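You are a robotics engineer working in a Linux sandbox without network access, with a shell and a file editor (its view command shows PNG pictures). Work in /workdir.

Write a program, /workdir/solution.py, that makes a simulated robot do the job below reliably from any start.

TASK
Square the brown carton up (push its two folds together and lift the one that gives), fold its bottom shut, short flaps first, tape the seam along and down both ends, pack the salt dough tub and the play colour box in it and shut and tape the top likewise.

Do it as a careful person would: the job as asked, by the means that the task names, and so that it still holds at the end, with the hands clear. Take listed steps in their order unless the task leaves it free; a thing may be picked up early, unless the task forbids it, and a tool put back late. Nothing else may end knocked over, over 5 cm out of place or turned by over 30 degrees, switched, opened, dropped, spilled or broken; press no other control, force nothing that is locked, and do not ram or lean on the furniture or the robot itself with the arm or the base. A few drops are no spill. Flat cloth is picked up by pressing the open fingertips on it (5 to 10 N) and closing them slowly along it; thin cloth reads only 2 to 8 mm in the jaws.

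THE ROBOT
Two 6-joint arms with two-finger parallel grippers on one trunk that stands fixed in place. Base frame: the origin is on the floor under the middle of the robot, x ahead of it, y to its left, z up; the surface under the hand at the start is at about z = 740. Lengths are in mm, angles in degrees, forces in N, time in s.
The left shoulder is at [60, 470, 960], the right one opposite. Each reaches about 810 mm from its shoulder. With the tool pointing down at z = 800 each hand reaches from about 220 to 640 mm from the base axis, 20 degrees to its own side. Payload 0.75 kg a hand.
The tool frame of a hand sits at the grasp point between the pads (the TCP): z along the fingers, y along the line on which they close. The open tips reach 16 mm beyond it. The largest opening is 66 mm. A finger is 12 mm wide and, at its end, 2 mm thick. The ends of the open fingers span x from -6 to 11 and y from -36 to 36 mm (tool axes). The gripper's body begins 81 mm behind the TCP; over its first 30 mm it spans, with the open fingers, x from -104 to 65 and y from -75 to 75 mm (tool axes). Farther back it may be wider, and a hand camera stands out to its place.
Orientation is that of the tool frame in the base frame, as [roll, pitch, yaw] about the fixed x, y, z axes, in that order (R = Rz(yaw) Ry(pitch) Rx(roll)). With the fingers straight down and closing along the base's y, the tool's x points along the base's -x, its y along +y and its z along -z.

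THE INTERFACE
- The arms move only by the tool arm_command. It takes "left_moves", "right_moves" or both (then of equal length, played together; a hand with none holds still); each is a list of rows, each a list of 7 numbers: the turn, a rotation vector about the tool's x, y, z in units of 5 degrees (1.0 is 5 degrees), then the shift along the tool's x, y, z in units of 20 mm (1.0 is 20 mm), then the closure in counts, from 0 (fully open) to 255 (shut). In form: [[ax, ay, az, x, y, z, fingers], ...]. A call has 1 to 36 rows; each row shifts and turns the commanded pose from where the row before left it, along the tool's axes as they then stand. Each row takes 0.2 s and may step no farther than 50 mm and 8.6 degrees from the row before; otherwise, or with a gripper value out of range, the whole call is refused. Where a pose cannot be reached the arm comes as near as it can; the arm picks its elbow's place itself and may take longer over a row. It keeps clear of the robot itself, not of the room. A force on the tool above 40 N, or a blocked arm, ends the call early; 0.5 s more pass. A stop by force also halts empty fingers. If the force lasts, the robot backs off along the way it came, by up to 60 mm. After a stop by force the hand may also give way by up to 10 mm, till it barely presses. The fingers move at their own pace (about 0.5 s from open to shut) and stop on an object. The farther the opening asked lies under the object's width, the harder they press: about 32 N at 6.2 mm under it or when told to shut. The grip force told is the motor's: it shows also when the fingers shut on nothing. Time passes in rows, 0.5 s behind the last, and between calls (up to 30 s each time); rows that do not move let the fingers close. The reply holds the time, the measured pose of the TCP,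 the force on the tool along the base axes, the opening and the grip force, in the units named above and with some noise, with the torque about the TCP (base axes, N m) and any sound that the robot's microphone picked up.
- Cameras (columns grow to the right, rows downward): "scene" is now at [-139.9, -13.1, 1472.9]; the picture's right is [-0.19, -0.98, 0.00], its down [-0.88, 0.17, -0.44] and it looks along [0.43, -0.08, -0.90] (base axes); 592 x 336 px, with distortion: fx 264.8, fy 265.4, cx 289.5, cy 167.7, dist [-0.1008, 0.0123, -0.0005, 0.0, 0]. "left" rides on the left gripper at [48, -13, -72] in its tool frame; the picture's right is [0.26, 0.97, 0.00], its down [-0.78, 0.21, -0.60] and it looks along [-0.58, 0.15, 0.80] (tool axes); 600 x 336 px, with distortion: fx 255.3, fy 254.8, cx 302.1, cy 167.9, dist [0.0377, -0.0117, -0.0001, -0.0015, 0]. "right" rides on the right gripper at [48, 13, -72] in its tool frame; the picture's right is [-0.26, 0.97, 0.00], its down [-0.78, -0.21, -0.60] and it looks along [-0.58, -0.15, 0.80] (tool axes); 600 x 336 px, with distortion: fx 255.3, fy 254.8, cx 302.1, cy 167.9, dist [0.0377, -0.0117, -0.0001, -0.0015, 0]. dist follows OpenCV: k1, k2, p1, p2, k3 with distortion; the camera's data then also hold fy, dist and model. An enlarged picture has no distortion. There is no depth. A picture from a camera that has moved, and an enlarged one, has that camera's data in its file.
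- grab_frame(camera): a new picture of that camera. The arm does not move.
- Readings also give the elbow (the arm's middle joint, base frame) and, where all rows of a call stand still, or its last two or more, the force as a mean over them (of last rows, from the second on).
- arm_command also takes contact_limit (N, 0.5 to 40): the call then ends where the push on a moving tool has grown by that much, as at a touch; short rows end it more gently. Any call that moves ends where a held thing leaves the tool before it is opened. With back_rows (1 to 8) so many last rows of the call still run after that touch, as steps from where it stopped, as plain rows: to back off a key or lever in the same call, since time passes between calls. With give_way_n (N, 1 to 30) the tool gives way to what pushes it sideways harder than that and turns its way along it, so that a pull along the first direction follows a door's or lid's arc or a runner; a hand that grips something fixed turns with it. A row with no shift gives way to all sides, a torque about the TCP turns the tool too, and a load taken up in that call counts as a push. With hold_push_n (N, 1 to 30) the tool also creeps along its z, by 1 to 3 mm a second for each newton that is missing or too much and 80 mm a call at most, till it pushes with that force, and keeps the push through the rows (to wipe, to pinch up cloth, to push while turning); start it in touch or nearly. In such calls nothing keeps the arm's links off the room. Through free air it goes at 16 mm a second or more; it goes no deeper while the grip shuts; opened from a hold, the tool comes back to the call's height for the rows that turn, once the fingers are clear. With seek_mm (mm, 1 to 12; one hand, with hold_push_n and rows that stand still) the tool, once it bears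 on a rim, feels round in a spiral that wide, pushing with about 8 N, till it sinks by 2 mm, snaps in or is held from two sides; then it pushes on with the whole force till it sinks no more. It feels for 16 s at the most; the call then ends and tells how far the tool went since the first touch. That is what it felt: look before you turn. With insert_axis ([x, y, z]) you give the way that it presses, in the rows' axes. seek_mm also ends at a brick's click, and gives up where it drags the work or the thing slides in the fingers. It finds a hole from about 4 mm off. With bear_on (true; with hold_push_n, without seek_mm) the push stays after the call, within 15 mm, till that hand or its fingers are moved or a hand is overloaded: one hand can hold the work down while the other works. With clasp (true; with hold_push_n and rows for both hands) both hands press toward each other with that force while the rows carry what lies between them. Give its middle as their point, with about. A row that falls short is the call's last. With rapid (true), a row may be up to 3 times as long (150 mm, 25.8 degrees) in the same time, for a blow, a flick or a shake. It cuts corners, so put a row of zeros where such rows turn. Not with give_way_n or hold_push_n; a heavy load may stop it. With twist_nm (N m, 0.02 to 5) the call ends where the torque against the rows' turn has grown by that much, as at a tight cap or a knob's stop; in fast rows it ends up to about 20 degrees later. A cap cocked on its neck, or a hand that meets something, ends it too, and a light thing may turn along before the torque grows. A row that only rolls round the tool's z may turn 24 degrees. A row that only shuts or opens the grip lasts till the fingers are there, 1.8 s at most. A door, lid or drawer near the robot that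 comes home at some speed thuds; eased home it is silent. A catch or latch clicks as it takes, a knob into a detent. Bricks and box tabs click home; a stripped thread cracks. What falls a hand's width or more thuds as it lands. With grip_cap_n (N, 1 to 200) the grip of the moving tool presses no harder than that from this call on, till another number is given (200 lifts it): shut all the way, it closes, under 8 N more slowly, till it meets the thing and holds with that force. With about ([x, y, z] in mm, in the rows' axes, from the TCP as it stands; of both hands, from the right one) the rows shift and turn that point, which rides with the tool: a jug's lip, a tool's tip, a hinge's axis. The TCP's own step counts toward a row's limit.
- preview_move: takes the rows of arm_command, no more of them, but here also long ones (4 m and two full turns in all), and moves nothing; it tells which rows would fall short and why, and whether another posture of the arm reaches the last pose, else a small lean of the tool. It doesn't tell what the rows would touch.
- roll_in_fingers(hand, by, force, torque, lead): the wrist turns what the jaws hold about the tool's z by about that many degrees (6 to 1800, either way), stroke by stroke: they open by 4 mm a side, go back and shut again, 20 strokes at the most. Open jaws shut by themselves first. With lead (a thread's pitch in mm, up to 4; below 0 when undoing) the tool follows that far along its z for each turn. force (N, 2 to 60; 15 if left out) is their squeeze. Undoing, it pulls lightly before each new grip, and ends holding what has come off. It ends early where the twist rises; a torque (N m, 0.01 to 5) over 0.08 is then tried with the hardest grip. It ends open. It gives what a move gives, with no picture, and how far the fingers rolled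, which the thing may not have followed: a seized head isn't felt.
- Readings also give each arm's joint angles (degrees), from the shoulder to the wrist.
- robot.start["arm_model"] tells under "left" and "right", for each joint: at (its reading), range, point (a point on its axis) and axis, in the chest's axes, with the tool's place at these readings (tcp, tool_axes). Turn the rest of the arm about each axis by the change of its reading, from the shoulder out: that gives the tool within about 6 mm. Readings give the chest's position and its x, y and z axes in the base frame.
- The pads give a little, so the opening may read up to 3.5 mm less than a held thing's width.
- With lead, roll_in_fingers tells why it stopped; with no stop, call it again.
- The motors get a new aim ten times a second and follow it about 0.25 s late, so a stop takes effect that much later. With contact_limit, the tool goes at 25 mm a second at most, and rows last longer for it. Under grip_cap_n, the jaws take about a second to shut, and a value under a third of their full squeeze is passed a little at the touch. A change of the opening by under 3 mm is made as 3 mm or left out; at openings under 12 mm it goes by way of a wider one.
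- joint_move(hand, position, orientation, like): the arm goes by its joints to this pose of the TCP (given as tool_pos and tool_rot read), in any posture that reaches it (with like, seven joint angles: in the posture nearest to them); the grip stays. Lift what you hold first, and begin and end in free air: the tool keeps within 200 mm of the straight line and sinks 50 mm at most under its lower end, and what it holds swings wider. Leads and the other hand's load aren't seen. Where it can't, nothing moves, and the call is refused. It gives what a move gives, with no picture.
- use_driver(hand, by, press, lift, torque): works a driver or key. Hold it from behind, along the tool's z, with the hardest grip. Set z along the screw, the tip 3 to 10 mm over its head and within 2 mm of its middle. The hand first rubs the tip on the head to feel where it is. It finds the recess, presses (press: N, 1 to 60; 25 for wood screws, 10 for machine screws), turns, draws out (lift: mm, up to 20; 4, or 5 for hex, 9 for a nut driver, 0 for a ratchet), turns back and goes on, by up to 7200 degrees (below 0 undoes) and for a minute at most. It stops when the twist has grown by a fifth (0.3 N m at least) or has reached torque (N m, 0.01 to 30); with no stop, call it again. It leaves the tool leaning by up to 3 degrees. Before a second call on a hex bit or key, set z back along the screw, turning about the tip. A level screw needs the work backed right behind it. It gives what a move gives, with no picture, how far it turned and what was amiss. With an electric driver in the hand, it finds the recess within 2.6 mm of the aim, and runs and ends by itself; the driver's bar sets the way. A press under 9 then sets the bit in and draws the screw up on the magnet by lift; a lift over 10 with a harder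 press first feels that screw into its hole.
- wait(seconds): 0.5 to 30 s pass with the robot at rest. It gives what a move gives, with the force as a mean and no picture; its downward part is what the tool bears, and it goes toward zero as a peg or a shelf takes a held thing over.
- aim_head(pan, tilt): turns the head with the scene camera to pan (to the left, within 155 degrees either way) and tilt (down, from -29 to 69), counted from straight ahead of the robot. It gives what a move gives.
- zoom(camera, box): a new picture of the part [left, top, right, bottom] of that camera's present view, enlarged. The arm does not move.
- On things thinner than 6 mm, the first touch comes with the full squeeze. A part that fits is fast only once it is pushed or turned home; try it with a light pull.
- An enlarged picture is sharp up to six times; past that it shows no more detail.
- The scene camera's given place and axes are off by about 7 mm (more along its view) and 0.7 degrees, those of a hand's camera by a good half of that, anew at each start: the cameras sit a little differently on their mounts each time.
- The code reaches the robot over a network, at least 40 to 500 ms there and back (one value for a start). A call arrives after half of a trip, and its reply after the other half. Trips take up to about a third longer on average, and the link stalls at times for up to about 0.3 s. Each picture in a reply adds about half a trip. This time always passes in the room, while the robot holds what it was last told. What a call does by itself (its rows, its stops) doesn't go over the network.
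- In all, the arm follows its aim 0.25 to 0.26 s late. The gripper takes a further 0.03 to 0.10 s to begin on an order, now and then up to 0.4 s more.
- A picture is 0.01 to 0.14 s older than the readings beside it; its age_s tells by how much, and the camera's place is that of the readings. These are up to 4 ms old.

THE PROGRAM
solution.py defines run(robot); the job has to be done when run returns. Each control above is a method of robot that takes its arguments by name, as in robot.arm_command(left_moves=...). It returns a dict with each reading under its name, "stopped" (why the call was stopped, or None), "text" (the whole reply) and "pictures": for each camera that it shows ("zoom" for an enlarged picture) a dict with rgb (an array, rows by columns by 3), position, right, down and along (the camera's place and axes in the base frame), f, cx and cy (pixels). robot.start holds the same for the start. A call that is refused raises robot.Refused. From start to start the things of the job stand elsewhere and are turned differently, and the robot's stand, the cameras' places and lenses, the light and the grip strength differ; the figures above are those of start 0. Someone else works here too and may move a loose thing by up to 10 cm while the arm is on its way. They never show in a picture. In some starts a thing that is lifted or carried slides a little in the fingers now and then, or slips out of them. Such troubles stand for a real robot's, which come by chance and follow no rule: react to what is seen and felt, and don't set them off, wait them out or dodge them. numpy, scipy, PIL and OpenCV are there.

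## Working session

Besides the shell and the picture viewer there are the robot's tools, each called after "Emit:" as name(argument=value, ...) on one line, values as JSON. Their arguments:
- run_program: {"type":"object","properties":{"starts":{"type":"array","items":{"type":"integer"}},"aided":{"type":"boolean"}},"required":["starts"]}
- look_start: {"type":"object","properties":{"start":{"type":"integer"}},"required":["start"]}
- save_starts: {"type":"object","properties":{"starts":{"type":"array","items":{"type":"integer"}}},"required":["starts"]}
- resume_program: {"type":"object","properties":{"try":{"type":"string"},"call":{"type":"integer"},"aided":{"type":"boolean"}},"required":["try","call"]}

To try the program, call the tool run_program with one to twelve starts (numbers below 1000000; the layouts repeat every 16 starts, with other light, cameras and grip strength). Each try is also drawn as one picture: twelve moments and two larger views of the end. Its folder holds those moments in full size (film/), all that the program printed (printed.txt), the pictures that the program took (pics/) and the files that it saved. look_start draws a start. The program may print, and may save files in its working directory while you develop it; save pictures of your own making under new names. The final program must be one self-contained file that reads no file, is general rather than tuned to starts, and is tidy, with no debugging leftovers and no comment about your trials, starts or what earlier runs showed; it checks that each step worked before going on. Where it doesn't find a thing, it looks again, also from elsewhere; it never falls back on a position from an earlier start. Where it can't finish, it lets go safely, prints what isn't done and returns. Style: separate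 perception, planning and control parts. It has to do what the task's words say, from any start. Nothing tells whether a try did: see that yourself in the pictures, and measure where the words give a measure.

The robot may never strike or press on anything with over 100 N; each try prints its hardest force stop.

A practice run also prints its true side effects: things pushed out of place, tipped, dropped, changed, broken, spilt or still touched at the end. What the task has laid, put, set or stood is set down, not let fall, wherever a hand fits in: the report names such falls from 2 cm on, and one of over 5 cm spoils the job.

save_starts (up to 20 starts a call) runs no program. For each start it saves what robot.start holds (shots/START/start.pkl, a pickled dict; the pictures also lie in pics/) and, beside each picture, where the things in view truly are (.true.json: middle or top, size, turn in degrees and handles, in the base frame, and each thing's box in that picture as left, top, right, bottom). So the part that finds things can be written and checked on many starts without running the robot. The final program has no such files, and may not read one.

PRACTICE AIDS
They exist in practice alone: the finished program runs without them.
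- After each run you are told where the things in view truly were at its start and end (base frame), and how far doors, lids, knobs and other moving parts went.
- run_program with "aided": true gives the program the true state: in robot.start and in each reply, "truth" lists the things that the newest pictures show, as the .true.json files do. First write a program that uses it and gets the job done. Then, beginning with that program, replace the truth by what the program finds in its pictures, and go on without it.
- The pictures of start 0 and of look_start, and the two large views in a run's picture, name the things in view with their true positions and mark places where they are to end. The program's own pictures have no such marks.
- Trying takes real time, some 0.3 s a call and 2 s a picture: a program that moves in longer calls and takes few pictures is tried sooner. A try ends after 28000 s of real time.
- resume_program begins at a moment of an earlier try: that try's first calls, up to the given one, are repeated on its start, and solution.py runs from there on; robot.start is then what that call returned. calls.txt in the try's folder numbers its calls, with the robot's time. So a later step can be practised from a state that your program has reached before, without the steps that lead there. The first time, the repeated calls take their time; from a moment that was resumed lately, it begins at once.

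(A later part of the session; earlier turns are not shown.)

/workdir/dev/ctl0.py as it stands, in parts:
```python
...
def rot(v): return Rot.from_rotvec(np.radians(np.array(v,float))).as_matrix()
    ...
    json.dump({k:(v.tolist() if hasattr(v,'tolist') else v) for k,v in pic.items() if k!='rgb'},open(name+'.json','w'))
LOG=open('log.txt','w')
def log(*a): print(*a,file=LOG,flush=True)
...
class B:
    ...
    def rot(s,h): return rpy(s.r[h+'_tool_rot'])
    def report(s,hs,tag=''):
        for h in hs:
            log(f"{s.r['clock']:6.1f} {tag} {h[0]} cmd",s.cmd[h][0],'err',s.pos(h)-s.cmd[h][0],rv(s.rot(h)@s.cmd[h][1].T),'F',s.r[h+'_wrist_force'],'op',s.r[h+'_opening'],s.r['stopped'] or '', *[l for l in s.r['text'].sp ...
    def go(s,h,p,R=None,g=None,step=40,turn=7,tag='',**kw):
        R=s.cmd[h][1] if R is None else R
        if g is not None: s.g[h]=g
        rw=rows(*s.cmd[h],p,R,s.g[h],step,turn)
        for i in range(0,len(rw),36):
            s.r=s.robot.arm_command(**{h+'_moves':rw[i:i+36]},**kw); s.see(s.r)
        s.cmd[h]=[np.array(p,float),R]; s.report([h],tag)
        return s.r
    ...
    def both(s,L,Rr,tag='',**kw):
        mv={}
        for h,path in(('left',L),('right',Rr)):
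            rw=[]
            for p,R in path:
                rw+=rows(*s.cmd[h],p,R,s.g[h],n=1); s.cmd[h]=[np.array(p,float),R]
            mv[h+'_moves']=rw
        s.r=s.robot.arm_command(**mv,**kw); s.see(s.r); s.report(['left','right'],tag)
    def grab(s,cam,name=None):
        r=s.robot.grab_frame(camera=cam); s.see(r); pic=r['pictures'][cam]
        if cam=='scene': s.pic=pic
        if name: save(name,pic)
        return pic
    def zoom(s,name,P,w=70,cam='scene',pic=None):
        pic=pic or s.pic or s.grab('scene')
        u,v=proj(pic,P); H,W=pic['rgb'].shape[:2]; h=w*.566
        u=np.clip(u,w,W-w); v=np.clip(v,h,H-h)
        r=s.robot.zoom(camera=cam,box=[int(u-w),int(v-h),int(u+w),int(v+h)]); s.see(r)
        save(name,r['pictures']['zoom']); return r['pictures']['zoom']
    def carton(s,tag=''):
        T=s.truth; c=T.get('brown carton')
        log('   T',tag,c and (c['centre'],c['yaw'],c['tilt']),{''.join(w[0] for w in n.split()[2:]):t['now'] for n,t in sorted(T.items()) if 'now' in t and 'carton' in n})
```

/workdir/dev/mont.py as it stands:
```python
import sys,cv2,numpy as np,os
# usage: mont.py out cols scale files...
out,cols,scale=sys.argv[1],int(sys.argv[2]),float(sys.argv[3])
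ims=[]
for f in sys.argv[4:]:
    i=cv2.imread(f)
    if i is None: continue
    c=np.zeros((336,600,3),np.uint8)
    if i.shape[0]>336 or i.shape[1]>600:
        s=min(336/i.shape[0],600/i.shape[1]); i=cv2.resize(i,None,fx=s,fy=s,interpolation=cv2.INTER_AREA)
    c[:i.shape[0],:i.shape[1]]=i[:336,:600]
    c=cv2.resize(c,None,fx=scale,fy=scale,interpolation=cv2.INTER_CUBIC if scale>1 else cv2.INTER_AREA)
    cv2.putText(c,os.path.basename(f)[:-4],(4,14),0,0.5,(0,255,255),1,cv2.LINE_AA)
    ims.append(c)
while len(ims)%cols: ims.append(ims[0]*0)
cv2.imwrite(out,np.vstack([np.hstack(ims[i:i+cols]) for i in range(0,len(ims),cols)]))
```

Emit:
run_program(starts=[0])

```text
start 0: the program ran to its end; ended at 79 s after 62 calls; force stops 0; side effects: none; picture: runs/005_start0/film.png
truly, at the start (base frame, mm): brown carton middle [472.0, -96.0, 742.0], turned -92.0 degrees; salt dough tub middle [300.0, 72.0, 771.0], turned 142.0 degrees; brown carton inside top [430.0, -95.0, 813.0], turned -92.0 degrees; play colour box middle [466.0, 128.0, 765.0], turned -179.0 degrees; brown carton back bottom flap middle [384.0, -233.0, 751.0], turned to 0.0 degrees (shut 90.0, open 0.0); brown carton front bottom flap middle [388.0, -93.0, 742.0], turned to 0.0 degrees (shut 90.0, open 0.0); brown carton left bottom flap middle [393.0, -63.0, 748.0], turned to 0.0 degrees (shut 90.0, open 0.0); brown carton back wall middle [468.0, -236.0, 751.0], turned to 178.0 degrees (shut 90.0, open 0.0); brown carton left wall middle [473.0, -66.0, 748.0], turned to 2.0 degrees (shut 90.0, open 0.0); noodle die middle [328.0, 350.0, 747.0], turned 90.0 degrees; pin cap middle [423.0, 350.0, 749.0], turned 90.0 degrees; brown carton back top flap middle [551.0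, -238.0, 751.0], turned to 0.0 degrees (shut 90.0, open 0.0); brown carton left top flap middle [552.0, -68.0, 748.0], turned to 0.0 degrees (shut 90.0, open 0.0); brown carton front top flap middle [555.0, -98.0, 742.0], turned to 0.0 degrees (shut 90.0, open 0.0); press piston middle [528.0, 345.0, 777.0], turned 90.0 degrees; red tape gun middle [436.0, -430.0, 769.0], turned 5.0 degrees
truly, at the end (base frame, mm): brown carton middle [472.0, -96.0, 742.0], turned -92.0 degrees; salt dough tub middle [300.0, 72.0, 771.0], turned 142.0 degrees; brown carton inside top [430.0, -95.0, 813.0], turned -92.0 degrees; play colour box middle [466.0, 128.0, 765.0], turned -179.0 degrees; noodle die middle [328.0, 350.0, 747.0], turned 90.0 degrees; pin cap middle [423.0, 350.0, 749.0], turned 90.0 degrees; brown carton back bottom flap middle [384.0, -233.0, 751.0], turned to 0.0 degrees (shut 90.0, open 0.0); star die middle [338.0, 440.0, 747.0], turned 90.0 degrees; brown carton front bottom flap middle [388.0, -93.0, 742.0], turned to 0.0 degrees (shut 90.0, open 0.0); brown carton left bottom flap middle [393.0, -63.0, 748.0], turned to 0.0 degrees (shut 90.0, open 0.0); lever knob middle [433.0, 440.0, 757.0], turned 90.0 degrees; press piston middle [528.0, 345.0, 777.0], turned 90.0 degrees; brown carton back wall middle [468.0, -236.0, 751.0], turned to 178.0 degrees (shut 90.0, open 0.0); brown carton left wall middle [473.0, -66.0, 748.0], turned to 2.0 degrees (shut 90.0, open 0.0); press barrel middle [538.0, 435.0, 775.0], turned 90.0 degrees; brown carton back top flap middle [551.0, -238.0, 751.0], turned to 0.0 degrees (shut 90.0, open 0.0)
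truly, parts that move: brown carton back bottom flap turns from 90 (shut) to 0 (open) degrees: 0 at the start, 0 to 0 on the way, 0 at the end; brown carton front bottom flap turns from 90 (shut) to 0 (open) degrees: 0 at the start, 0 to 0 on the way, 0 at the end; brown carton left bottom flap turns from 90 (shut) to 0 (open) degrees: 0 at the start, 0 to 0 on the way, 0 at the end; brown carton back wall turns from 90 (shut) to 0 (open) degrees: 178 at the start, 178 to 178 on the way, 178 at the end; brown carton left wall turns from 90 (shut) to 0 (open) degrees: 2 at the start, 2 to 2 on the way, 2 at the end; brown carton back top flap turns from 90 (shut) to 0 (open) degrees: 0 at the start, 0 to 0 on the way, 0 at the end; brown carton left top flap turns from 90 (shut) to 0 (open) degrees: 0 at the start, 0 to 0 on the way, 0 at the end; brown carton front top flap turns from 90 (shut) to 0 (open) degrees: 0 at the start, 0 to 0 on the way, 0 at the end
```

```bash
cd /workdir; cd $(ls -d runs/*/ | tail -1); cat log.txt;  python3 ../../dev/mont.py ../../view/a.png 3 1 o?.png
```

```text
   1.7  l cmd [ 330.  300. 1000.] err [ 0.1 -3.6 -2.8] [-0.1  0.4  0. ] F [6.6, -3.3, 1.7] op 65.9 
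   3.4  r cmd [ 380. -100.  950.] err [-2.8 -1.1 -2.6] [-0.6  0.4 -0.1] F [-8.5, -8.7, -2.7] op 65.9 
   4.5  r cmd [ 380. -100.  950.] err [-1.9 -0.7 -2.6] [-0.5  0.3 -0.1] F [-8.4, -8.7, -1.4] op 65.9 
   5.6  r cmd [ 385. -100.  950.] err [-3.   1.2 -2. ] [-0.3  0.2 -0.1] F [-8.9, -8.6, -2.3] op 65.9 
   6.7  r cmd [ 390. -100.  950.] err [-2.9  0.7 -0.5] [-0.3  0.2 -0.2] F [-7.6, -9.1, -2.1] op 65.9 
   7.8  r cmd [ 395. -100.  950.] err [-2.6  1.3 -0.4] [-0.3  0.2 -0.1] F [-9.0, -8.7, -2.4] op 65.9 
   8.9  r cmd [ 390. -100.  950.] err [ 1.6  0.4 -3.6] [-0.5  0.4 -0.1] F [7.7, 7.0, 0.9] op 65.9 
  10.0  r cmd [ 385. -100.  950.] err [ 2.6  0.2 -7.4] [-0.9  0.7 -0.3] F [9.6, 11.0, 1.2] op 65.9 
  11.1  r cmd [ 380. -100.  950.] err [ 2.2  0.1 -8. ] [-0.9  0.7 -0.3] F [9.2, 10.5, 1.0] op 65.9 
  12.2  r cmd [380. -95. 950.] err [ 0.9 -3.3 -5.5] [-0.8  0.6 -0.3] F [-3.7, -6.5, -3.2] op 65.9 
  13.3  r cmd [380. -90. 950.] err [ 0.7 -3.2 -0.2] [-0.3  0.2 -0.2] F [-7.9, -9.7, -1.4] op 65.9 
  14.4  r cmd [380. -85. 950.] err [ 1.4 -4.   0.2] [-0.3  0.2 -0.2] F [-8.0, -9.9, -2.3] op 65.9 
  15.5  r cmd [380. -90. 950.] err [ 0.3  0.4 -3.8] [-0.5  0.4 -0.3] F [6.8, 8.5, 1.4] op 65.9 
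  16.6  r cmd [380. -95. 950.] err [-2.   2.9 -7.8] [-0.8  0.6 -0.1] F [7.7, 11.8, 0.1] op 65.9 
  17.7  r cmd [ 380. -100.  950.] err [-0.7  2.9 -7.4] [-0.6  0.5  0. ] F [9.4, 11.1, 1.6] op 65.9 
  18.8  r cmd [ 380. -100.  955.] err [-1.6  1.4 -9.5] [-0.8  0.6  0.1] F [4.7, 5.6, -2.1] op 65.9 
  19.9  r cmd [ 380. -100.  960.] err [ -2.8   0.  -11.7] [-1.1  0.9  0.1] F [0.6, 1.4, -4.6] op 65.9 
  20.9  r cmd [ 380. -100.  965.] err [ -3.1  -0.7 -12.1] [-1.2  1.   0.1] F [0.1, 0.9, -5.5] op 65.9 
  22.0  r cmd [ 380. -100.  970.] err [ -2.6  -0.1 -11.8] [-1.1  0.9  0.1] F [-0.9, 0.7, -4.5] op 65.9 
  23.1  r cmd [ 380. -100.  965.] err [-1.4  1.4 -6.2] [-0.7  0.5  0.1] F [3.4, 4.0, -0.5] op 65.9 
  24.2  r cmd [ 380. -100.  960.] err [ 0.3  2.8 -1.4] [-0.2  0.1  0.1] F [6.0, 7.2, 2.3] op 65.9 
  25.3  r cmd [ 380. -100.  955.] err [ 0.   3.  -0.6] [-0.1  0.1  0. ] F [5.6, 6.6, 1.8] op 65.9 
  26.4  r cmd [ 380. -100.  950.] err [0.  2.4 0.2] [-0.1 -0.   0. ] F [4.5, 7.0, 2.6] op 65.9 
  27.4  l cmd [ 330.  300. 1010.] err [-2.7 -1.2 -5.9] [ 0.2  1.  -0.1] F [-0.3, -0.9, -4.4] op 65.9 
  27.4 idle r cmd [ 380. -100.  950.] err [0.  2.3 0.1] [-0.1 -0.   0. ] F [4.7, 6.5, 2.9] op 65.9 
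  28.6  l cmd [ 330.  300. 1000.] err [-0.3 -3.   2. ] [-0.3  0.2 -0.1] F [3.4, -3.2, 2.7] op 65.9 
  28.6 idle r cmd [ 380. -100.  950.] err [0.  2.2 0. ] [-0.1 -0.   0. ] F [3.4, 5.6, 3.0] op 65.9 
  29.6  l cmd [ 330.  300. 1010.] err [-2.1  0.5 -5.4] [ 0.1  1.  -0.1] F [0.3, -2.0, -3.5] op 65.9 
  29.6 idle r cmd [ 380. -100.  950.] err [-0.1  2.1 -0.1] [-0.1 -0.   0. ] F [3.3, 6.4, 1.2] op 65.9 
  30.7  l cmd [ 330.  300. 1000.] err [-0.2 -0.8  0.8] [-0.3  0.2 -0.1] F [4.8, -4.0, 1.2] op 65.9 
  30.7 idle r cmd [ 380. -100.  950.] err [-0.1  2.  -0.2] [-0.1 -0.   0. ] F [3.0, 4.7, 2.3] op 65.9 
  31.8  r cmd [ 380. -100.  950.] err [-0.1  1.9 -0.3] [-0.1  0.1  0. ] F [3.4, 4.3, 1.3] op 65.9 
  33.1  r cmd [ 380. -100. 1030.] err [-0.3  1.7 -3.4] [-0.4  0.3  0. ] F [-5.9, -5.2, -4.2] op 65.9 
  34.4  r cmd [ 380. -100.  950.] err [1.4 3.6 3.3] [ 0.2 -0.2  0. ] F [1.9, 2.5, 2.7] op 65.9 
  35.7  r cmd [ 380. -100. 1030.] err [ -1.5  -0.8 -11.7] [-1.   0.9  0. ] F [0.1, 0.6, -4.3] op 65.9 
  37.0  r cmd [ 380. -100.  950.] err [1.6 0.7 2.7] [ 0.2 -0.2  0. ] F [2.2, 4.1, 2.0] op 65.9 
  39.1  r cmd [ 260. -200.  800.] err [ 5.3 -1.6 -1.9] [-0.4  0.2 -0.1] F [5.3, 4.9, -3.4] op 0.0 
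  42.4  r cmd [ 260. -200.  730.] err [ 5.6  1.8 26.2] [ 0.5 -0.5 -0.1] F [0.9, 2.2, 2.7] op 0.0 stopped in row 6 (right hand): the force on the tool changed by as much as was asked; the commanded pose now lies on the row's line, as far along as the tool got stopped in row 6 (right hand): the force on the tool changed by as much as was asked; the commanded pose now lies on the row's line, as far along as the tool got
clock: 42.4
left_tool_pos: [329.4, 299.6, 1000.1]
left_tool_rot: [-179.7, -0.3, 179.9]
left_wrist_force: [0.9, -0.5, 0.4]
left_wrist_torque: [0.09, 0.03, 0.0]
left_opening: 65.9
left_finger_force: 0.1
left_joint angles: [32.1, -6.3, 0.0, 108.8, 0.4, 77.6, 31.8]
left_elbow: [81.8, 456.0, 1265.0]
right_tool_pos: [265.6, -198.2, 756.2]
right_tool_rot: [179.5, 0.5, 179.9]
right_wrist_force: [0.9, 2.2, 2.7]
right_wrist_torque: [-0.11, 0.04, 0.07]
right_opening: 0.0
right_finger_force: 24.7
right_joint angles: [52.9, 24.2, 0.0, 123.3, -0.1, 31.7, 53.0]
right_elbow: [167.0, -328.0, 1209.0]
right joints allow a turn about the tool's z of: [120.0, -230.0]
chest position: [-0.1, 0.1, 960.0]
chest axes: [[1.0, 0.0, 0.0001], [0.0, 1.0, 0.0], [-0.0001, 0.0, 1.0]]
head pan, tilt: [-11.0, 63.8]
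stopped in row 6 (right hand): the force on the tool changed by as much as was asked; the commanded pose now lies on the row's line, as far along as the tool got
  43.5  r cmd [ 260. -200.  730.] err [ 5.6  1.8 26.2] [ 0.5 -0.5 -0.1] F [1.8, 2.9, 1.8] op 0.0 
  44.6  r cmd [ 260. -200.  750.] err [ 5.2  1.2 21.9] [ 0.4 -0.4 -0.1] F [3.0, 4.4, -4.7] op 0.0 
  45.6  r cmd [ 260. -200.  730.] err [ 6.5  3.  29.2] [ 0.9 -0.8 -0.1] F [0.7, -0.6, 2.6] op 0.0 
  46.7  r cmd [ 260. -200.  727.] err [ 6.3  2.6 29.3] [ 0.8 -0.7 -0.1] F [-0.6, -1.2, 5.7] op 0.0 
  47.8  r cmd [ 260. -200.  724.] err [ 6.3  2.6 32.2] [ 0.8 -0.8 -0.1] F [-3.3, -5.2, 12.7] op 0.0 
  48.9  r cmd [ 260. -200.  721.] err [ 6.4  2.7 35.1] [ 0.8 -0.8 -0.1] F [-3.4, -6.4, 22.1] op 0.0 
  50.0  r cmd [ 260. -200.  718.] err [ 6.5  2.7 38. ] [ 0.8 -0.8 -0.1] F [-5.5, -8.4, 29.4] op 0.0 
  51.7  r cmd [ 260. -200.  868.] err [ 2.  -3.1 17.4] [-0.1 -0.   0. ] F [-1.3, 0.0, -4.5] op 0.0 
real 18.09059500694275
  53.3  r cmd [ 330. -150. 1000.] err [-3.5 -3.1 23.2] [ 0.3 -0.3  0. ] F [-6.2, -5.9, -2.8] op 65.8 
  55.0  r cmd [ 330. -150. 1000.] err [-3.  -2.7 24.5] [ 0.3 -0.3 -0.1] F [-6.5, -6.9, -3.1] op 65.8 
  56.1  r cmd [ 330. -150. 1000.] err [-2.9 -2.7 24.6] [ 0.3 -0.3 -0.1] F [-5.5, -6.5, -3.1] op 65.8 
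[327.1, -152.7, 1024.6] [179.7, 0.3, 179.9]
  60.2  r cmd [ 330. -150. 1000.] err [ 0.9 -1.7 24.4] [ 0.2 -0.2 -0.3] F [-5.1, -4.8, -4.3] op 65.8 
  61.3  r cmd [ 330. -150. 1000.] err [ 1.  -1.6 24.5] [ 0.2 -0.3 -0.1] F [-4.4, -4.6, -2.7] op 65.8 
[331.0, -151.6, 1024.5] [-179.7, 0.2, -90.1]
  63.4  r cmd [ 330. -150. 1000.] err [ 0.9 -1.4 24.6] [ 0.2 -0.2  0.1] F [-5.0, -5.3, -2.5] op 0.0 
  64.5  r cmd [ 330. -150. 1000.] err [ 1.  -1.3 24.6] [ 0.3 -0.2  0.1] F [-3.9, -5.3, -2.1] op 0.0 
[331.0, -151.3, 1024.6] [-179.8, 0.3, -89.9]
  68.6  r cmd [ 330. -150. 1000.] err [ 1.4 -1.3 24.7] [ 0.3 -0.2  0.5] F [-2.2, -1.6, -0.7] op 0.0 
  69.7  r cmd [ 330. -150. 1000.] err [ 1.4 -1.2 24.8] [ 0.3 -0.2  0.3] F [-2.7, -2.0, -1.1] op 0.0 
[331.4, -151.2, 1024.8] [179.7, 0.2, -179.7]
  72.1  r cmd [ 330. -150. 1000.] err [ 3.9 -0.8 21.9] [-0.1  0.4 -0.4] F [4.4, 8.0, 0.7] op 0.0 
  73.2  r cmd [ 330. -150. 1000.] err [ 4.6 -1.5 21.7] [-0.2  0.1 -0.2] F [4.5, 7.4, 0.0] op 0.0 
[334.6, -151.5, 1021.7] [-179.8, 34.9, 179.9]
  77.3  r cmd [ 330. -150. 1000.] err [ 4.1 -1.5 21.8] [ 0.3 -0.1 -0.7] F [2.3, 5.1, -0.5] op 0.0 
  78.4  r cmd [ 330. -150. 1000.] err [ 3.8 -2.1 22.1] [-0.  -0.1 -0.7] F [2.9, 4.0, -0.1] op 0.0 
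[333.8, -152.1, 1022.1] [-144.9, 0.0, -90.7]
real 27.849258184432983
```

View /workdir/view/a.png

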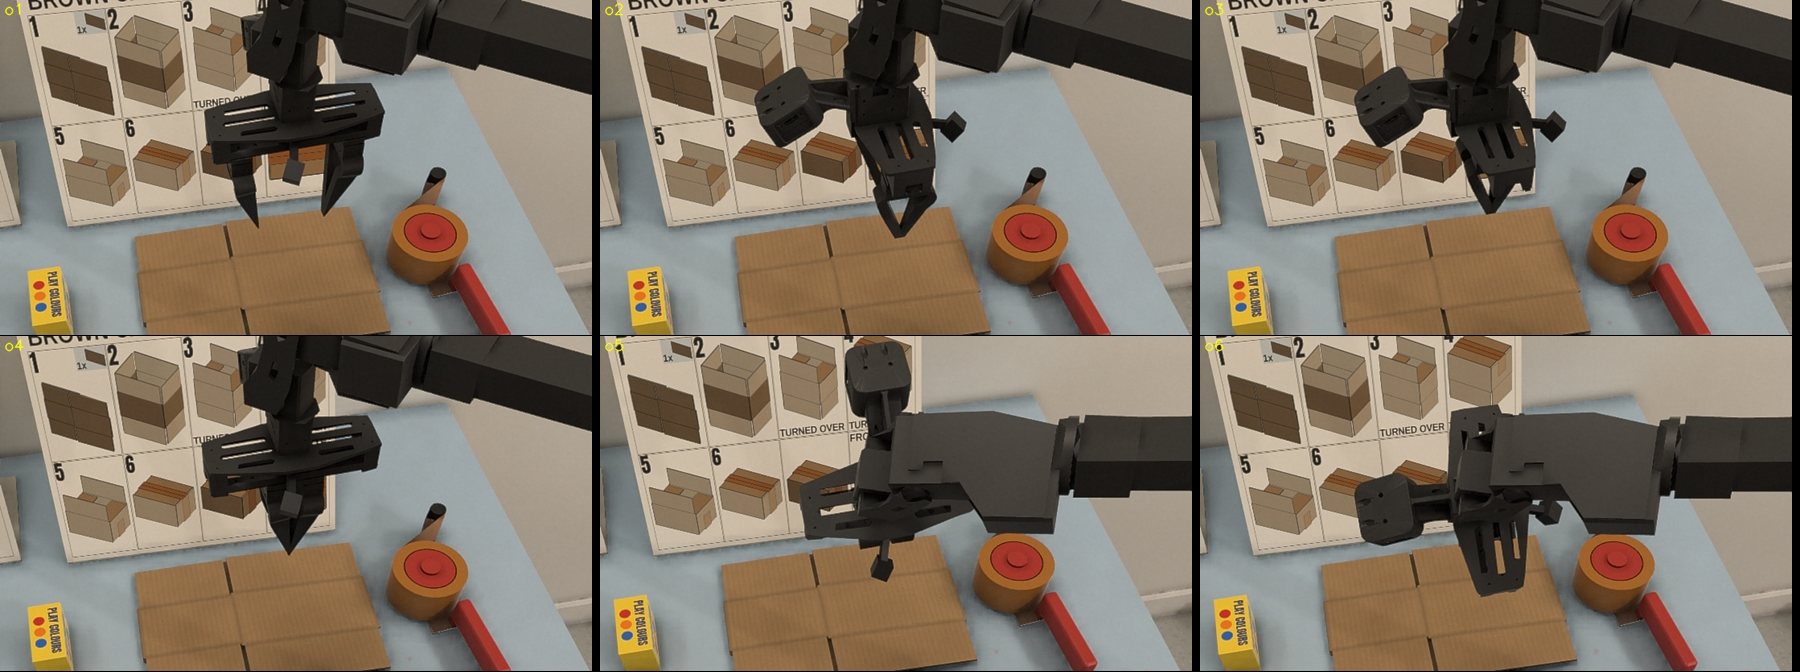

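```bash
cd /workdir
cat dev/ctl0.py > solution.py; cat >> solution.py <<'EOF'
def run(robot):
    b=B(robot)
    c=np.array([403.,5,742])
    # fingers shut; wide face (tool x) along the fold
    RL=rot([-40,0,0])@D; RR=rot([10,0,0])@D
    def tipL(p): return np.array(p)-RL[:,2]*16
    def tipR(p): return np.array(p)-RR[:,2]*16
    b.go('left',tipL([403,125,850]),RL,g=255)
    b.go('right',tipR([403,-255,850]),RR,g=255)
    robot.aim_head(pan=-5,tilt=52); b.grab('scene')
    b.go('left',tipL([403,120,738]),step=20)
    b.go('right',tipR([403,-250,738]),step=20)
    b.zoom('s0',[403,-65,780],100); b.carton()
    b.go('left',tipL([403,104,738]),step=10)
    for y in (-240,-234,-228,-222):
        b.go('right',tipR([403,y,738]),step=10)
    b.zoom('s1',[403,-65,780],100); b.carton()
    k=2
    for a in (10,20,35,50,65,80):
        r=128
        b.go('right',tipR([403,-95-r*np.cos(np.radians(a)),742+r*np.sin(np.radians(a))]),step=10)
        b.zoom(f's{k}',[403,-65,780],100); b.carton(); k+=1
EOF
```

```text
(no output)
```

Emit:
run_program(starts=[12], aided=true)

```text
start 12: the program ran to its end; ended at 22 s after 25 calls; force stops 0; side effects: parcel is still touched; parcel right is still touched; parcel colours is still touched; picture: runs/006_start12/film.png
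truly, at the start (base frame, mm): brown carton middle [403.0, 5.0, 742.0], turned -90.0 degrees; salt dough tub middle [442.0, 196.0, 771.0], turned 13.0 degrees; brown carton inside top [361.0, 5.0, 813.0], turned -90.0 degrees; play colour box middle [466.0, 296.0, 765.0], turned -91.0 degrees; brown carton back bottom flap middle [319.0, -135.0, 751.0], turned to 0.0 degrees (shut 90.0, open 0.0); brown carton back wall middle [403.0, -135.0, 751.0], turned to 178.0 degrees (shut 90.0, open 0.0); brown carton front bottom flap middle [319.0, 5.0, 742.0], turned to 0.0 degrees (shut 90.0, open 0.0); brown carton left bottom flap middle [323.0, 35.0, 748.0], turned to 0.0 degrees (shut 90.0, open 0.0); brown carton back top flap middle [487.0, -135.0, 751.0], turned to 0.0 degrees (shut 90.0, open 0.0); brown carton left wall middle [403.0, 35.0, 748.0], turned to 2.0 degrees (shut 90.0, open 0.0); brown carton front top flap middle [487.0, 5.0, 742.0], turned to 0.0 degrees (shut 90.0, open 0.0); brown carton left top flap middle [483.0, 35.0, 748.0], turned to 0.0 degrees (shut 90.0, open 0.0); pin cap middle [423.0, 450.0, 749.0], turned 90.0 degrees; press piston middle [528.0, 445.0, 777.0], turned 90.0 degrees; noodle die middle [328.0, 450.0, 747.0], turned 90.0 degrees; red tape gun middle [442.0, -371.0, 769.0], turned 10.0 degrees
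truly, at the end (base frame, mm): brown carton middle [428.0, 35.0, 779.0], turned -86.0 degrees; salt dough tub middle [487.0, 169.0, 767.0], turned -64.0 degrees; brown carton inside top [384.0, 59.0, 846.0], turned -86.0 degrees; play colour box middle [466.0, 296.0, 765.0], turned -91.0 degrees; brown carton left wall middle [426.0, 66.0, 774.0], turned to 2.0 degrees (shut 90.0, open 0.0); brown carton right wall middle [439.0, -121.0, 845.0], turned to 2.0 degrees (shut 90.0, open 0.0); brown carton left top flap middle [505.0, 71.0, 774.0], turned to 0.0 degrees (shut 90.0, open 0.0); brown carton back wall middle [437.0, -91.0, 840.0], turned to 178.0 degrees (shut 90.0, open 0.0); brown carton left bottom flap middle [346.0, 60.0, 774.0], turned to 0.0 degrees (shut 90.0, open 0.0); brown carton right bottom flap middle [360.0, -127.0, 845.0], turned to -0.0 degrees (shut 90.0, open 0.0); brown carton front top flap middle [512.0, 41.0, 779.0], turned to 0.0 degrees (shut 90.0, open 0.0); brown carton back top flap middle [521.0, -85.0, 840.0], turned to 0.0 degrees (shut 90.0, open 0.0); brown carton front bottom flap middle [344.0, 29.0, 779.0], turned to 0.0 degrees (shut 90.0, open 0.0); brown carton back bottom flap middle [353.0, -97.0, 840.0], turned to 0.0 degrees (shut 90.0, open 0.0); red tape gun middle [442.0, -371.0, 769.0], turned 10.0 degrees; pin cap middle [423.0, 450.0, 749.0], turned 90.0 degrees
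truly, parts that move: brown carton back bottom flap turns from 90 (shut) to 0 (open) degrees: 0 at the start, 0 to 0 on the way, 0 at the end; brown carton back wall turns from 90 (shut) to 0 (open) degrees: 178 at the start, 178 to 178 on the way, 178 at the end; brown carton front bottom flap turns from 90 (shut) to 0 (open) degrees: 0 at the start, 0 to 0 on the way, 0 at the end; brown carton left bottom flap turns from 90 (shut) to 0 (open) degrees: 0 at the start, 0 to 0 on the way, 0 at the end; brown carton back top flap turns from 90 (shut) to 0 (open) degrees: 0 at the start, 0 to 0 on the way, 0 at the end; brown carton left wall turns from 90 (shut) to 0 (open) degrees: 2 at the start, 2 to 2 on the way, 2 at the end; brown carton front top flap turns from 90 (shut) to 0 (open) degrees: 0 at the start, 0 to 0 on the way, 0 at the end; brown carton left top flap turns from 90 (shut) to 0 (open) degrees: 0 at the start, 0 to 0 on the way, 0 at the end
```

```bash
cd /workdir; cd $(ls -d runs/*/ | tail -1); cat log.txt;  python3 ../../dev/mont.py ../../view/a.png 3 1 s?.png
```

```text
   1.8  l cmd [403.  135.3 862.3] err [ 1.3 -2.3  5.8] [ 0.2 -0.6 -0.5] F [1.3, -1.1, 3.4] op 0.0 
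   3.6  r cmd [ 403.  -257.8  865.8] err [0.6 4.3 5.6] [ 0.6 -0.7  0.1] F [1.4, 0.3, 3.8] op 0.0 
   6.6  l cmd [403.  130.3 750.3] err [ 2.7 -3.2  6.2] [-0.2 -0.5 -0. ] F [0.9, -0.5, 2.3] op 0.0 
   8.4  r cmd [ 403.  -252.8  753.8] err [3.6 2.1 5.8] [ 0.7 -0.5 -0.5] F [1.5, 0.1, 3.7] op 0.0 
   T  ([403.0, 5.0, 742.0], -90.0, 0) {'bbf': 0.0, 'btf': 0.0, 'bw': 178.0, 'fbf': 0.0, 'ftf': 0.0, 'lbf': 0.0, 'ltf': 0.0, 'lw': 2.0}
   9.5  l cmd [403.  114.3 750.3] err [0.4 2.3 1.9] [ 0.1 -0.1  0.1] F [-7.0, 5.2, 3.3] op 0.0 
  10.3  r cmd [ 403.  -242.8  753.8] err [-1.2  1.1  2.5] [ 0.5 -0.1 -0.1] F [-5.9, -4.5, 2.9] op 0.0 
  11.1  r cmd [ 403.  -236.8  753.8] err [-0.5 -0.6  2.4] [ 0.5 -0.  -0.3] F [-6.6, -6.2, 3.8] op 0.0 
  11.8  r cmd [ 403.  -230.8  753.8] err [ 2.  -6.1  1.9] [ 0.2 -0.  -0.7] F [-7.4, -7.5, 3.4] op 0.0 
  12.6  r cmd [ 403.  -224.8  753.8] err [ 3.1 -9.5  2. ] [ 0.   0.1 -0.9] F [-7.0, -10.3, 3.3] op 0.0 
   T  ([403.0, 8.0, 742.0], -89.0, 0) {'bbf': 0.0, 'btf': 0.0, 'bw': 178.0, 'fbf': 0.0, 'ftf': 0.0, 'lbf': 0.0, 'ltf': 0.0, 'lw': 2.0}
  13.9  r cmd [ 403.  -223.8  780. ] err [ -1.4 -10.2  -9.2] [-0.6  1.2 -0.8] F [-0.1, -4.1, -6.7] op 0.0 
   T  ([405.0, 8.0, 746.0], -91.0, 3) {'bbf': 0.0, 'btf': 0.0, 'bw': 178.0, 'fbf': 0.0, 'ftf': 0.0, 'lbf': 0.0, 'ltf': 0.0, 'lw': 2.0}
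  15.2  r cmd [ 403.  -218.1  801.5] err [  0.2 -13.5 -10.3] [-0.8  1.3 -1. ] F [-0.2, -6.1, -4.6] op 0.0 
   T  ([405.0, 9.0, 752.0], -91.0, 6) {'bbf': 0.0, 'btf': 0.0, 'bw': 178.0, 'fbf': 0.0, 'ftf': 0.0, 'lbf': 0.0, 'ltf': 0.0, 'lw': 2.0}
  16.7  r cmd [ 403.  -202.6  831.2] err [  4.6 -20.4 -10.6] [-1.3  1.2 -1.5] F [0.8, -9.1, -5.0] op 0.0 
   T  ([408.0, 15.0, 761.0], -90.0, 11) {'bbf': 0.0, 'btf': 0.0, 'bw': 178.0, 'fbf': 0.0, 'ftf': 0.0, 'lbf': 0.0, 'ltf': 0.0, 'lw': 2.0, 'rbf': -0.0}
  18.2  r cmd [ 403.  -180.1  855.8] err [ 12.4 -32.5 -10.6] [-2.1  1.  -2.6] F [-1.4, -15.7, -2.5] op 0.0 
   T  ([412.0, 21.0, 768.0], -90.0, 15) {'bbf': 0.0, 'btf': 0.0, 'bw': 178.0, 'fbf': 0.0, 'ftf': 0.0, 'lbf': 0.0, 'ltf': 0.0, 'lw': 2.0, 'rbf': -0.0}
  19.8  r cmd [ 403.  -151.9  873.8] err [ 28.8 -48.7  -2. ] [-2.3 -0.3 -4.4] F [-3.7, -22.3, 2.1] op 0.0 
   T  ([419.0, 27.0, 776.0], -87.0, 20) {'bbf': 0.0, 'btf': 0.0, 'bw': 178.0, 'fbf': 0.0, 'ftf': 0.0, 'lbf': 0.0, 'ltf': 0.0, 'lw': 2.0, 'rbf': -0.0}
  21.4  r cmd [ 403.  -120.   883.8] err [ 43.5 -68.8  -1. ] [-2.8 -1.2 -6.1] F [6.0, 4.2, 1.3] op 0.0 stopped in row 4 (right hand): the arm was blocked; the commanded pose is now the measured one stops so far: 1 stopped in row 4 (right hand): the arm was blocked; the commanded pose is now the measured one
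   T  ([428.0, 35.0, 779.0], -86.0, 22) {'bbf': 0.0, 'btf': 0.0, 'bw': 178.0, 'fbf': 0.0, 'ftf': 0.0, 'lbf': 0.0, 'ltf': 0.0, 'lw': 2.0, 'rbf': -0.0}
```

View /workdir/view/a.png

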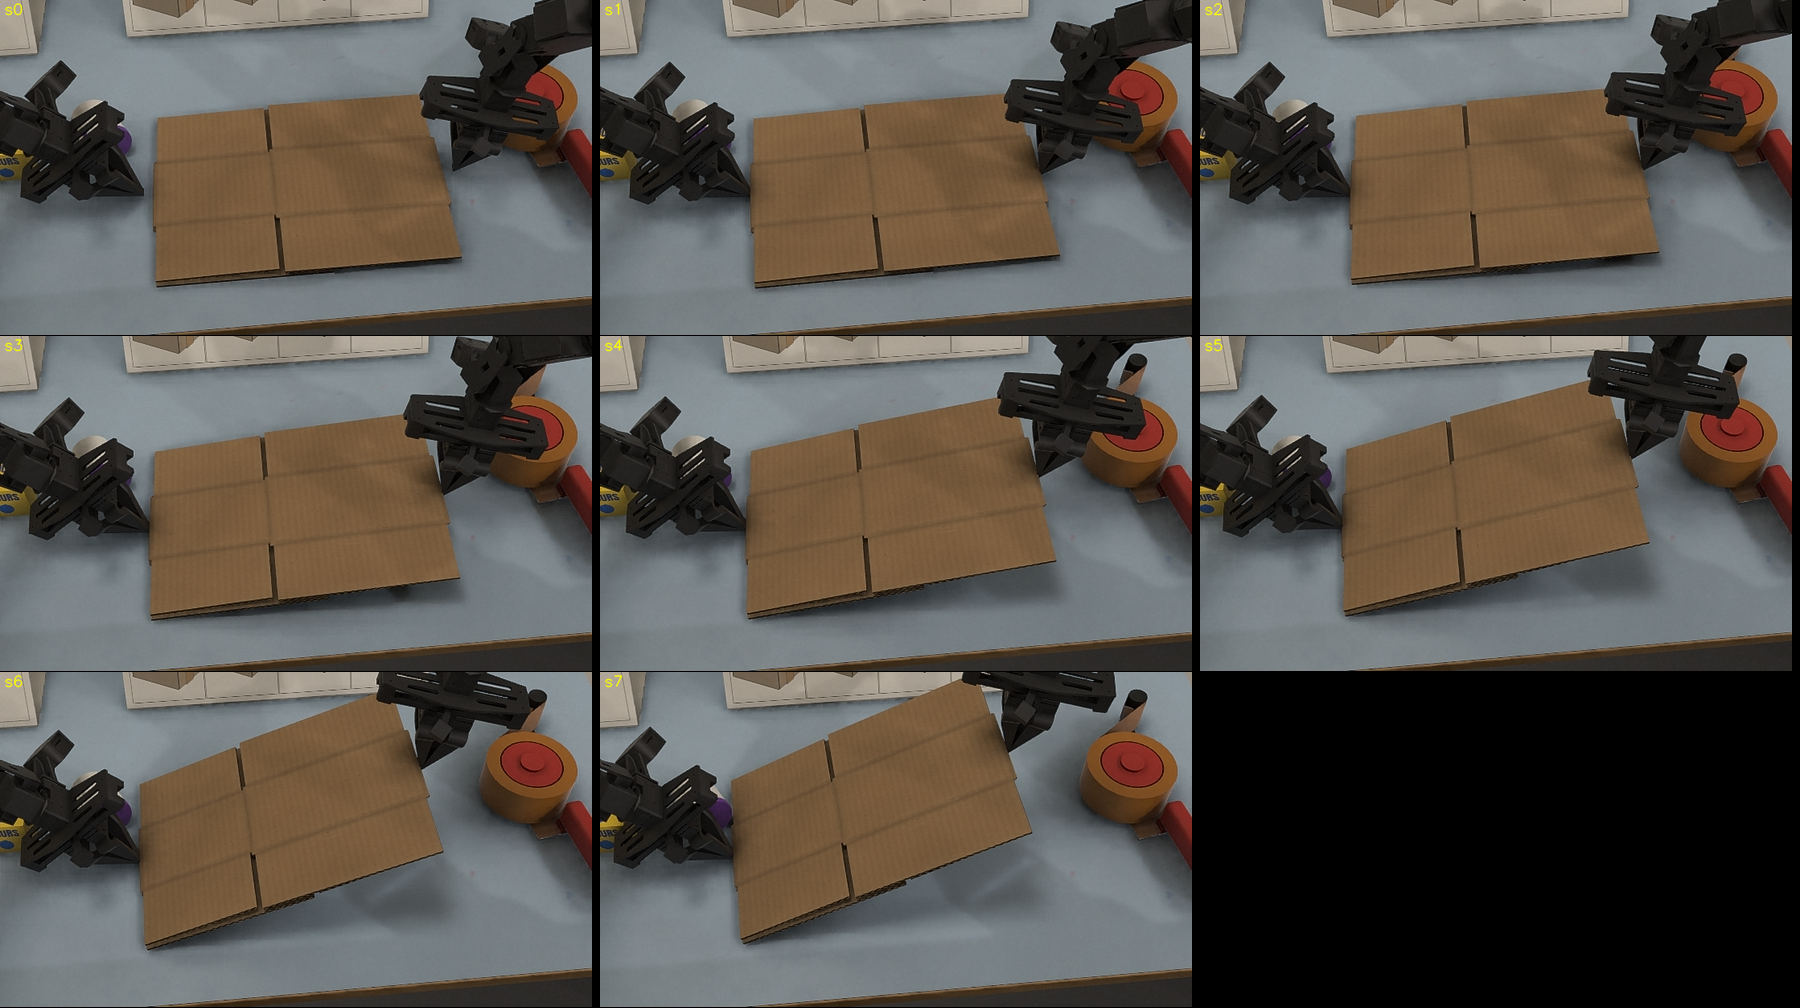

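```bash
cd /workdir; cat > dev/kin.py <<'EOF'
SH={'left':np.array([60.,470,960]),'right':np.array([60.,-470,960])}
UP,FORE,HAND,BEND=305.9,300.,199.7,np.radians(11.23)
QLO=np.radians([-175,-104,2,-175,-105,-175]); QHI=np.radians([175,70,178,175,126,175])
def Rz(a): c,s=np.cos(a),np.sin(a); return np.array([[c,-s,0],[s,c,0],[0,0,1]])
def Ry(a): c,s=np.cos(a),np.sin(a); return np.array([[c,0,s],[0,1,0],[-s,0,c]])
def jq(h,a):
    q=np.radians([a[0],a[1],a[3],a[4],a[5],a[6]])
    return q*np.array([-1,1,1,-1,1,-1]) if h=='left' else q
def fk(h,q):
    R1=Rz(q[0]); o=SH[h]; R2=R1@Ry(q[1]); e=o+R2@np.array([UP*np.sin(BEND),0,UP*np.cos(BEND)])
    R3=R2@Ry(q[2]); w=e+R3[:,2]*FORE; R4=R3@Rz(q[3]); R5=R4@Ry(q[4]); R6=R5@Rz(q[5]); p=w+R6[:,2]*HAND
    ax=[R1[:,2],R1[:,1],R2[:,1],R3[:,2],R4[:,1],R5[:,2]]; at=[o,o,e,w,w,w]
    J=np.array([np.r_[np.cross(a,p-c)/1000,a] for a,c in zip(ax,at)]).T
    return p,R6,J,e,w
def ik(h,p,R,flip=False):
    w=np.array(p,float)-R[:,2]*HAND-SH[h]; q0=np.arctan2(w[1],w[0]); r=np.hypot(w[0],w[1]); d=np.linalg.norm(w)
    c=(d*d-UP*UP-FORE*FORE)/(2*UP*FORE)
    if abs(c)>1: return None
    el=np.arccos(c); q1=np.arctan2(r,w[2])-np.arctan2(FORE*np.sin(el),UP+FORE*np.cos(el))-BEND; q2=el+BEND
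    M=(Rz(q0)@Ry(q1+q2)).T@R
    q4=np.arccos(np.clip(M[2,2],-1,1)); q3=np.arctan2(M[1,2],M[0,2]); q5=np.arctan2(M[2,1],-M[2,0])
    if flip: q4=-q4; q3-=np.pi*np.sign(q3); q5-=np.pi*np.sign(q5)
    return np.array([q0,q1,q2,q3,q4,q5])
EOF
python3 - <<'EOF'
import re
s=open('dev/ctl0.py').read()
s=s.replace("    def report(s,hs,tag=''):\n        for h in hs:\n","    def report(s,hs,tag=''):\n        for h in hs:\n            print(json.dumps(dict(h=h,p=s.cmd[h][0].tolist(),R=s.cmd[h][1].tolist(),q=s.r[h+'_joint angles'],F=s.r[h+'_wrist_force'],M=s.r[h+'_wrist_torque'],mp=s.r[h+'_tool_pos'],mr=s.r[h+'_tool_rot'],st=s.r['stopped'])),file=RAW,flush=True)\n")
s=s.replace("LOG=open('log.txt','w')","LOG=open('log.txt','w'); RAW=open('raw.txt','w')")
open('dev/ctl0.py','w').write(s)
import numpy as np,pickle
from scipy.spatial.transform import Rotation as Rot
exec(open('dev/kin.py').read())
for st in (0,2):
  d=pickle.load(open(f'shots/{st}/start.pkl','rb'))
  for h in SH:
    q=jq(h,d[h+'_joint angles']); p,R,J,e,w=fk(h,q)
    print(p.round(1),d[h+'_tool_pos'],Rot.from_matrix(R).as_euler('xyz',degrees=True).round(1),d[h+'_tool_rot'],np.degrees(ik(h,p,R)-q).round(2))
p,R,*_=fk('right',jq('right',[-18.5, 30.3, 0.0, 90.1, 36.4, 62.0, -107.3]));print(p,Rot.from_matrix(R).as_euler('xyz',degrees=True))
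EOF
cat dev/ctl0.py dev/kin.py > solution.py; cat >> solution.py <<'EOF'
def run(robot):
    b=B(robot)
    RL=rot([-15,0,0])@D; RR=rot([15,0,0])@D
    def tipL(p): return np.array(p)-RL[:,2]*16
    def tipR(p): return np.array(p)-RR[:,2]*16
    b.go('left',tipL([403,125,850]),RL,g=255)
    b.go('right',tipR([403,-255,850]),RR,g=255)
    robot.aim_head(pan=-5,tilt=52); b.grab('scene')
    b.go('left',tipL([403,120,737]),step=20)
    b.go('right',tipR([403,-250,737]),step=20)
    b.zoom('s0',[403,-65,780],100); b.carton()
    l=np.array([403,108,737.]); r=np.array([403,-238,737.])
    for k in range(9):
        b.both([(tipL(l),RL)],[(tipR(r),RR)])
        b.grab('scene'); b.carton()
        if k%2==0 and k: b.zoom(f's{k}',[403,-65,780],100)
        l+=[-5.5,-7,0]; r+=[-4.5,8,0]
        if b.r['stopped'] or b.truth['brown carton left wall']['now']>10: break
    b.zoom(f's9',[403,-65,780],100)
EOF
```

```text
[ 325.3  138.9 1047.7] [325.4, 139.4, 1047.8] [179.   -0.8 179.7] [179.0, -0.7, 179.8] [ 0.  0.  0. -0. -0.  0.]
[ 320.9 -149.  1043.5] [320.8, -148.5, 1043.2] [-179.    -0.8 -179.8] [-179.0, -0.8, -179.8] [-0.  0.  0. -0. -0.  0.]
[ 321.2  721.  1030.1] [321.4, 720.9, 1030.1] [-178.9   -1.3 -179.9] [-178.9, -1.2, -179.8] [ 0.  0. -0. -0.  0.  0.]
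[ 321.6 -147.  1041.1] [321.4, -146.9, 1041.3] [-179.    -0.8 -179.8] [-179.0, -0.8, -179.8] [-0. -0. -0.  0.  0.  0.]
[ 539.49680777 -520.10125121  867.33665506] [-177.5228648   31.6428982 -108.7271241]
```

Emit:
run_program(starts=[12], aided=true)

```text
start 12: the program ran to its end; ended at 16 s after 27 calls; force stops 1, the hardest at 40 N; side effects: parcel back is still touched; parcel left is still touched; picture: runs/007_start12/film.png
truly, at the start (base frame, mm): brown carton middle [403.0, 5.0, 742.0], turned -90.0 degrees; salt dough tub middle [442.0, 196.0, 771.0], turned 13.0 degrees; brown carton inside top [361.0, 5.0, 813.0], turned -90.0 degrees; play colour box middle [466.0, 296.0, 765.0], turned -91.0 degrees; brown carton back bottom flap middle [319.0, -135.0, 751.0], turned to 0.0 degrees (shut 90.0, open 0.0); brown carton back wall middle [403.0, -135.0, 751.0], turned to 178.0 degrees (shut 90.0, open 0.0); brown carton front bottom flap middle [319.0, 5.0, 742.0], turned to 0.0 degrees (shut 90.0, open 0.0); brown carton left bottom flap middle [323.0, 35.0, 748.0], turned to 0.0 degrees (shut 90.0, open 0.0); brown carton back top flap middle [487.0, -135.0, 751.0], turned to 0.0 degrees (shut 90.0, open 0.0); brown carton left wall middle [403.0, 35.0, 748.0], turned to 2.0 degrees (shut 90.0, open 0.0); brown carton front top flap middle [487.0, 5.0, 742.0], turned to 0.0 degrees (shut 90.0, open 0.0); brown carton left top flap middle [483.0, 35.0, 748.0], turned to 0.0 degrees (shut 90.0, open 0.0); pin cap middle [423.0, 450.0, 749.0], turned 90.0 degrees; press piston middle [528.0, 445.0, 777.0], turned 90.0 degrees; noodle die middle [328.0, 450.0, 747.0], turned 90.0 degrees; red tape gun middle [442.0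, -371.0, 769.0], turned 10.0 degrees
truly, at the end (base frame, mm): brown carton middle [404.0, 6.0, 742.0], turned -90.0 degrees; salt dough tub middle [442.0, 196.0, 771.0], turned 13.0 degrees; brown carton inside top [361.0, 6.0, 814.0], turned -90.0 degrees; play colour box middle [466.0, 296.0, 765.0], turned -91.0 degrees; brown carton left wall middle [404.0, 36.0, 749.0], turned to 2.0 degrees (shut 90.0, open 0.0); brown carton right wall middle [403.0, -164.0, 744.0], turned to 2.0 degrees (shut 90.0, open 0.0); brown carton back wall middle [403.0, -134.0, 750.0], turned to 178.0 degrees (shut 90.0, open 0.0); brown carton left bottom flap middle [324.0, 37.0, 749.0], turned to 0.0 degrees (shut 90.0, open 0.0); brown carton left top flap middle [484.0, 36.0, 749.0], turned to 0.0 degrees (shut 90.0, open 0.0); brown carton front bottom flap middle [320.0, 7.0, 742.0], turned to 0.1 degrees (shut 90.0, open 0.0); brown carton front top flap middle [487.0, 6.0, 742.0], turned to 0.1 degrees (shut 90.0, open 0.0); brown carton back top flap middle [487.0, -134.0, 750.0], turned to 0.0 degrees (shut 90.0, open 0.0); red tape gun middle [442.0, -371.0, 769.0], turned 10.0 degrees; brown carton back bottom flap middle [319.0, -133.0, 750.0], turned to 0.0 degrees (shut 90.0, open 0.0); pin cap middle [423.0, 450.0, 749.0], turned 90.0 degrees; noodle die middle [328.0, 450.0, 747.0], turned 90.0 degrees
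truly, parts that move: brown carton back bottom flap turns from 90 (shut) to 0 (open) degrees: 0 at the start, 0 to 0 on the way, 0 at the end; brown carton back wall turns from 90 (shut) to 0 (open) degrees: 178 at the start, 178 to 178 on the way, 178 at the end; brown carton front bottom flap turns from 90 (shut) to 0 (open) degrees: 0 at the start, 0 to 0.1 on the way, 0.1 at the end; brown carton left bottom flap turns from 90 (shut) to 0 (open) degrees: 0 at the start, 0 to 0 on the way, 0 at the end; brown carton back top flap turns from 90 (shut) to 0 (open) degrees: 0 at the start, 0 to 0 on the way, 0 at the end; brown carton left wall turns from 90 (shut) to 0 (open) degrees: 2 at the start, 2 to 2 on the way, 2 at the end; brown carton front top flap turns from 90 (shut) to 0 (open) degrees: 0 at the start, 0 to 0.1 on the way, 0.1 at the end; brown carton left top flap turns from 90 (shut) to 0 (open) degrees: 0 at the start, 0 to 0 on the way, 0 at the end
```

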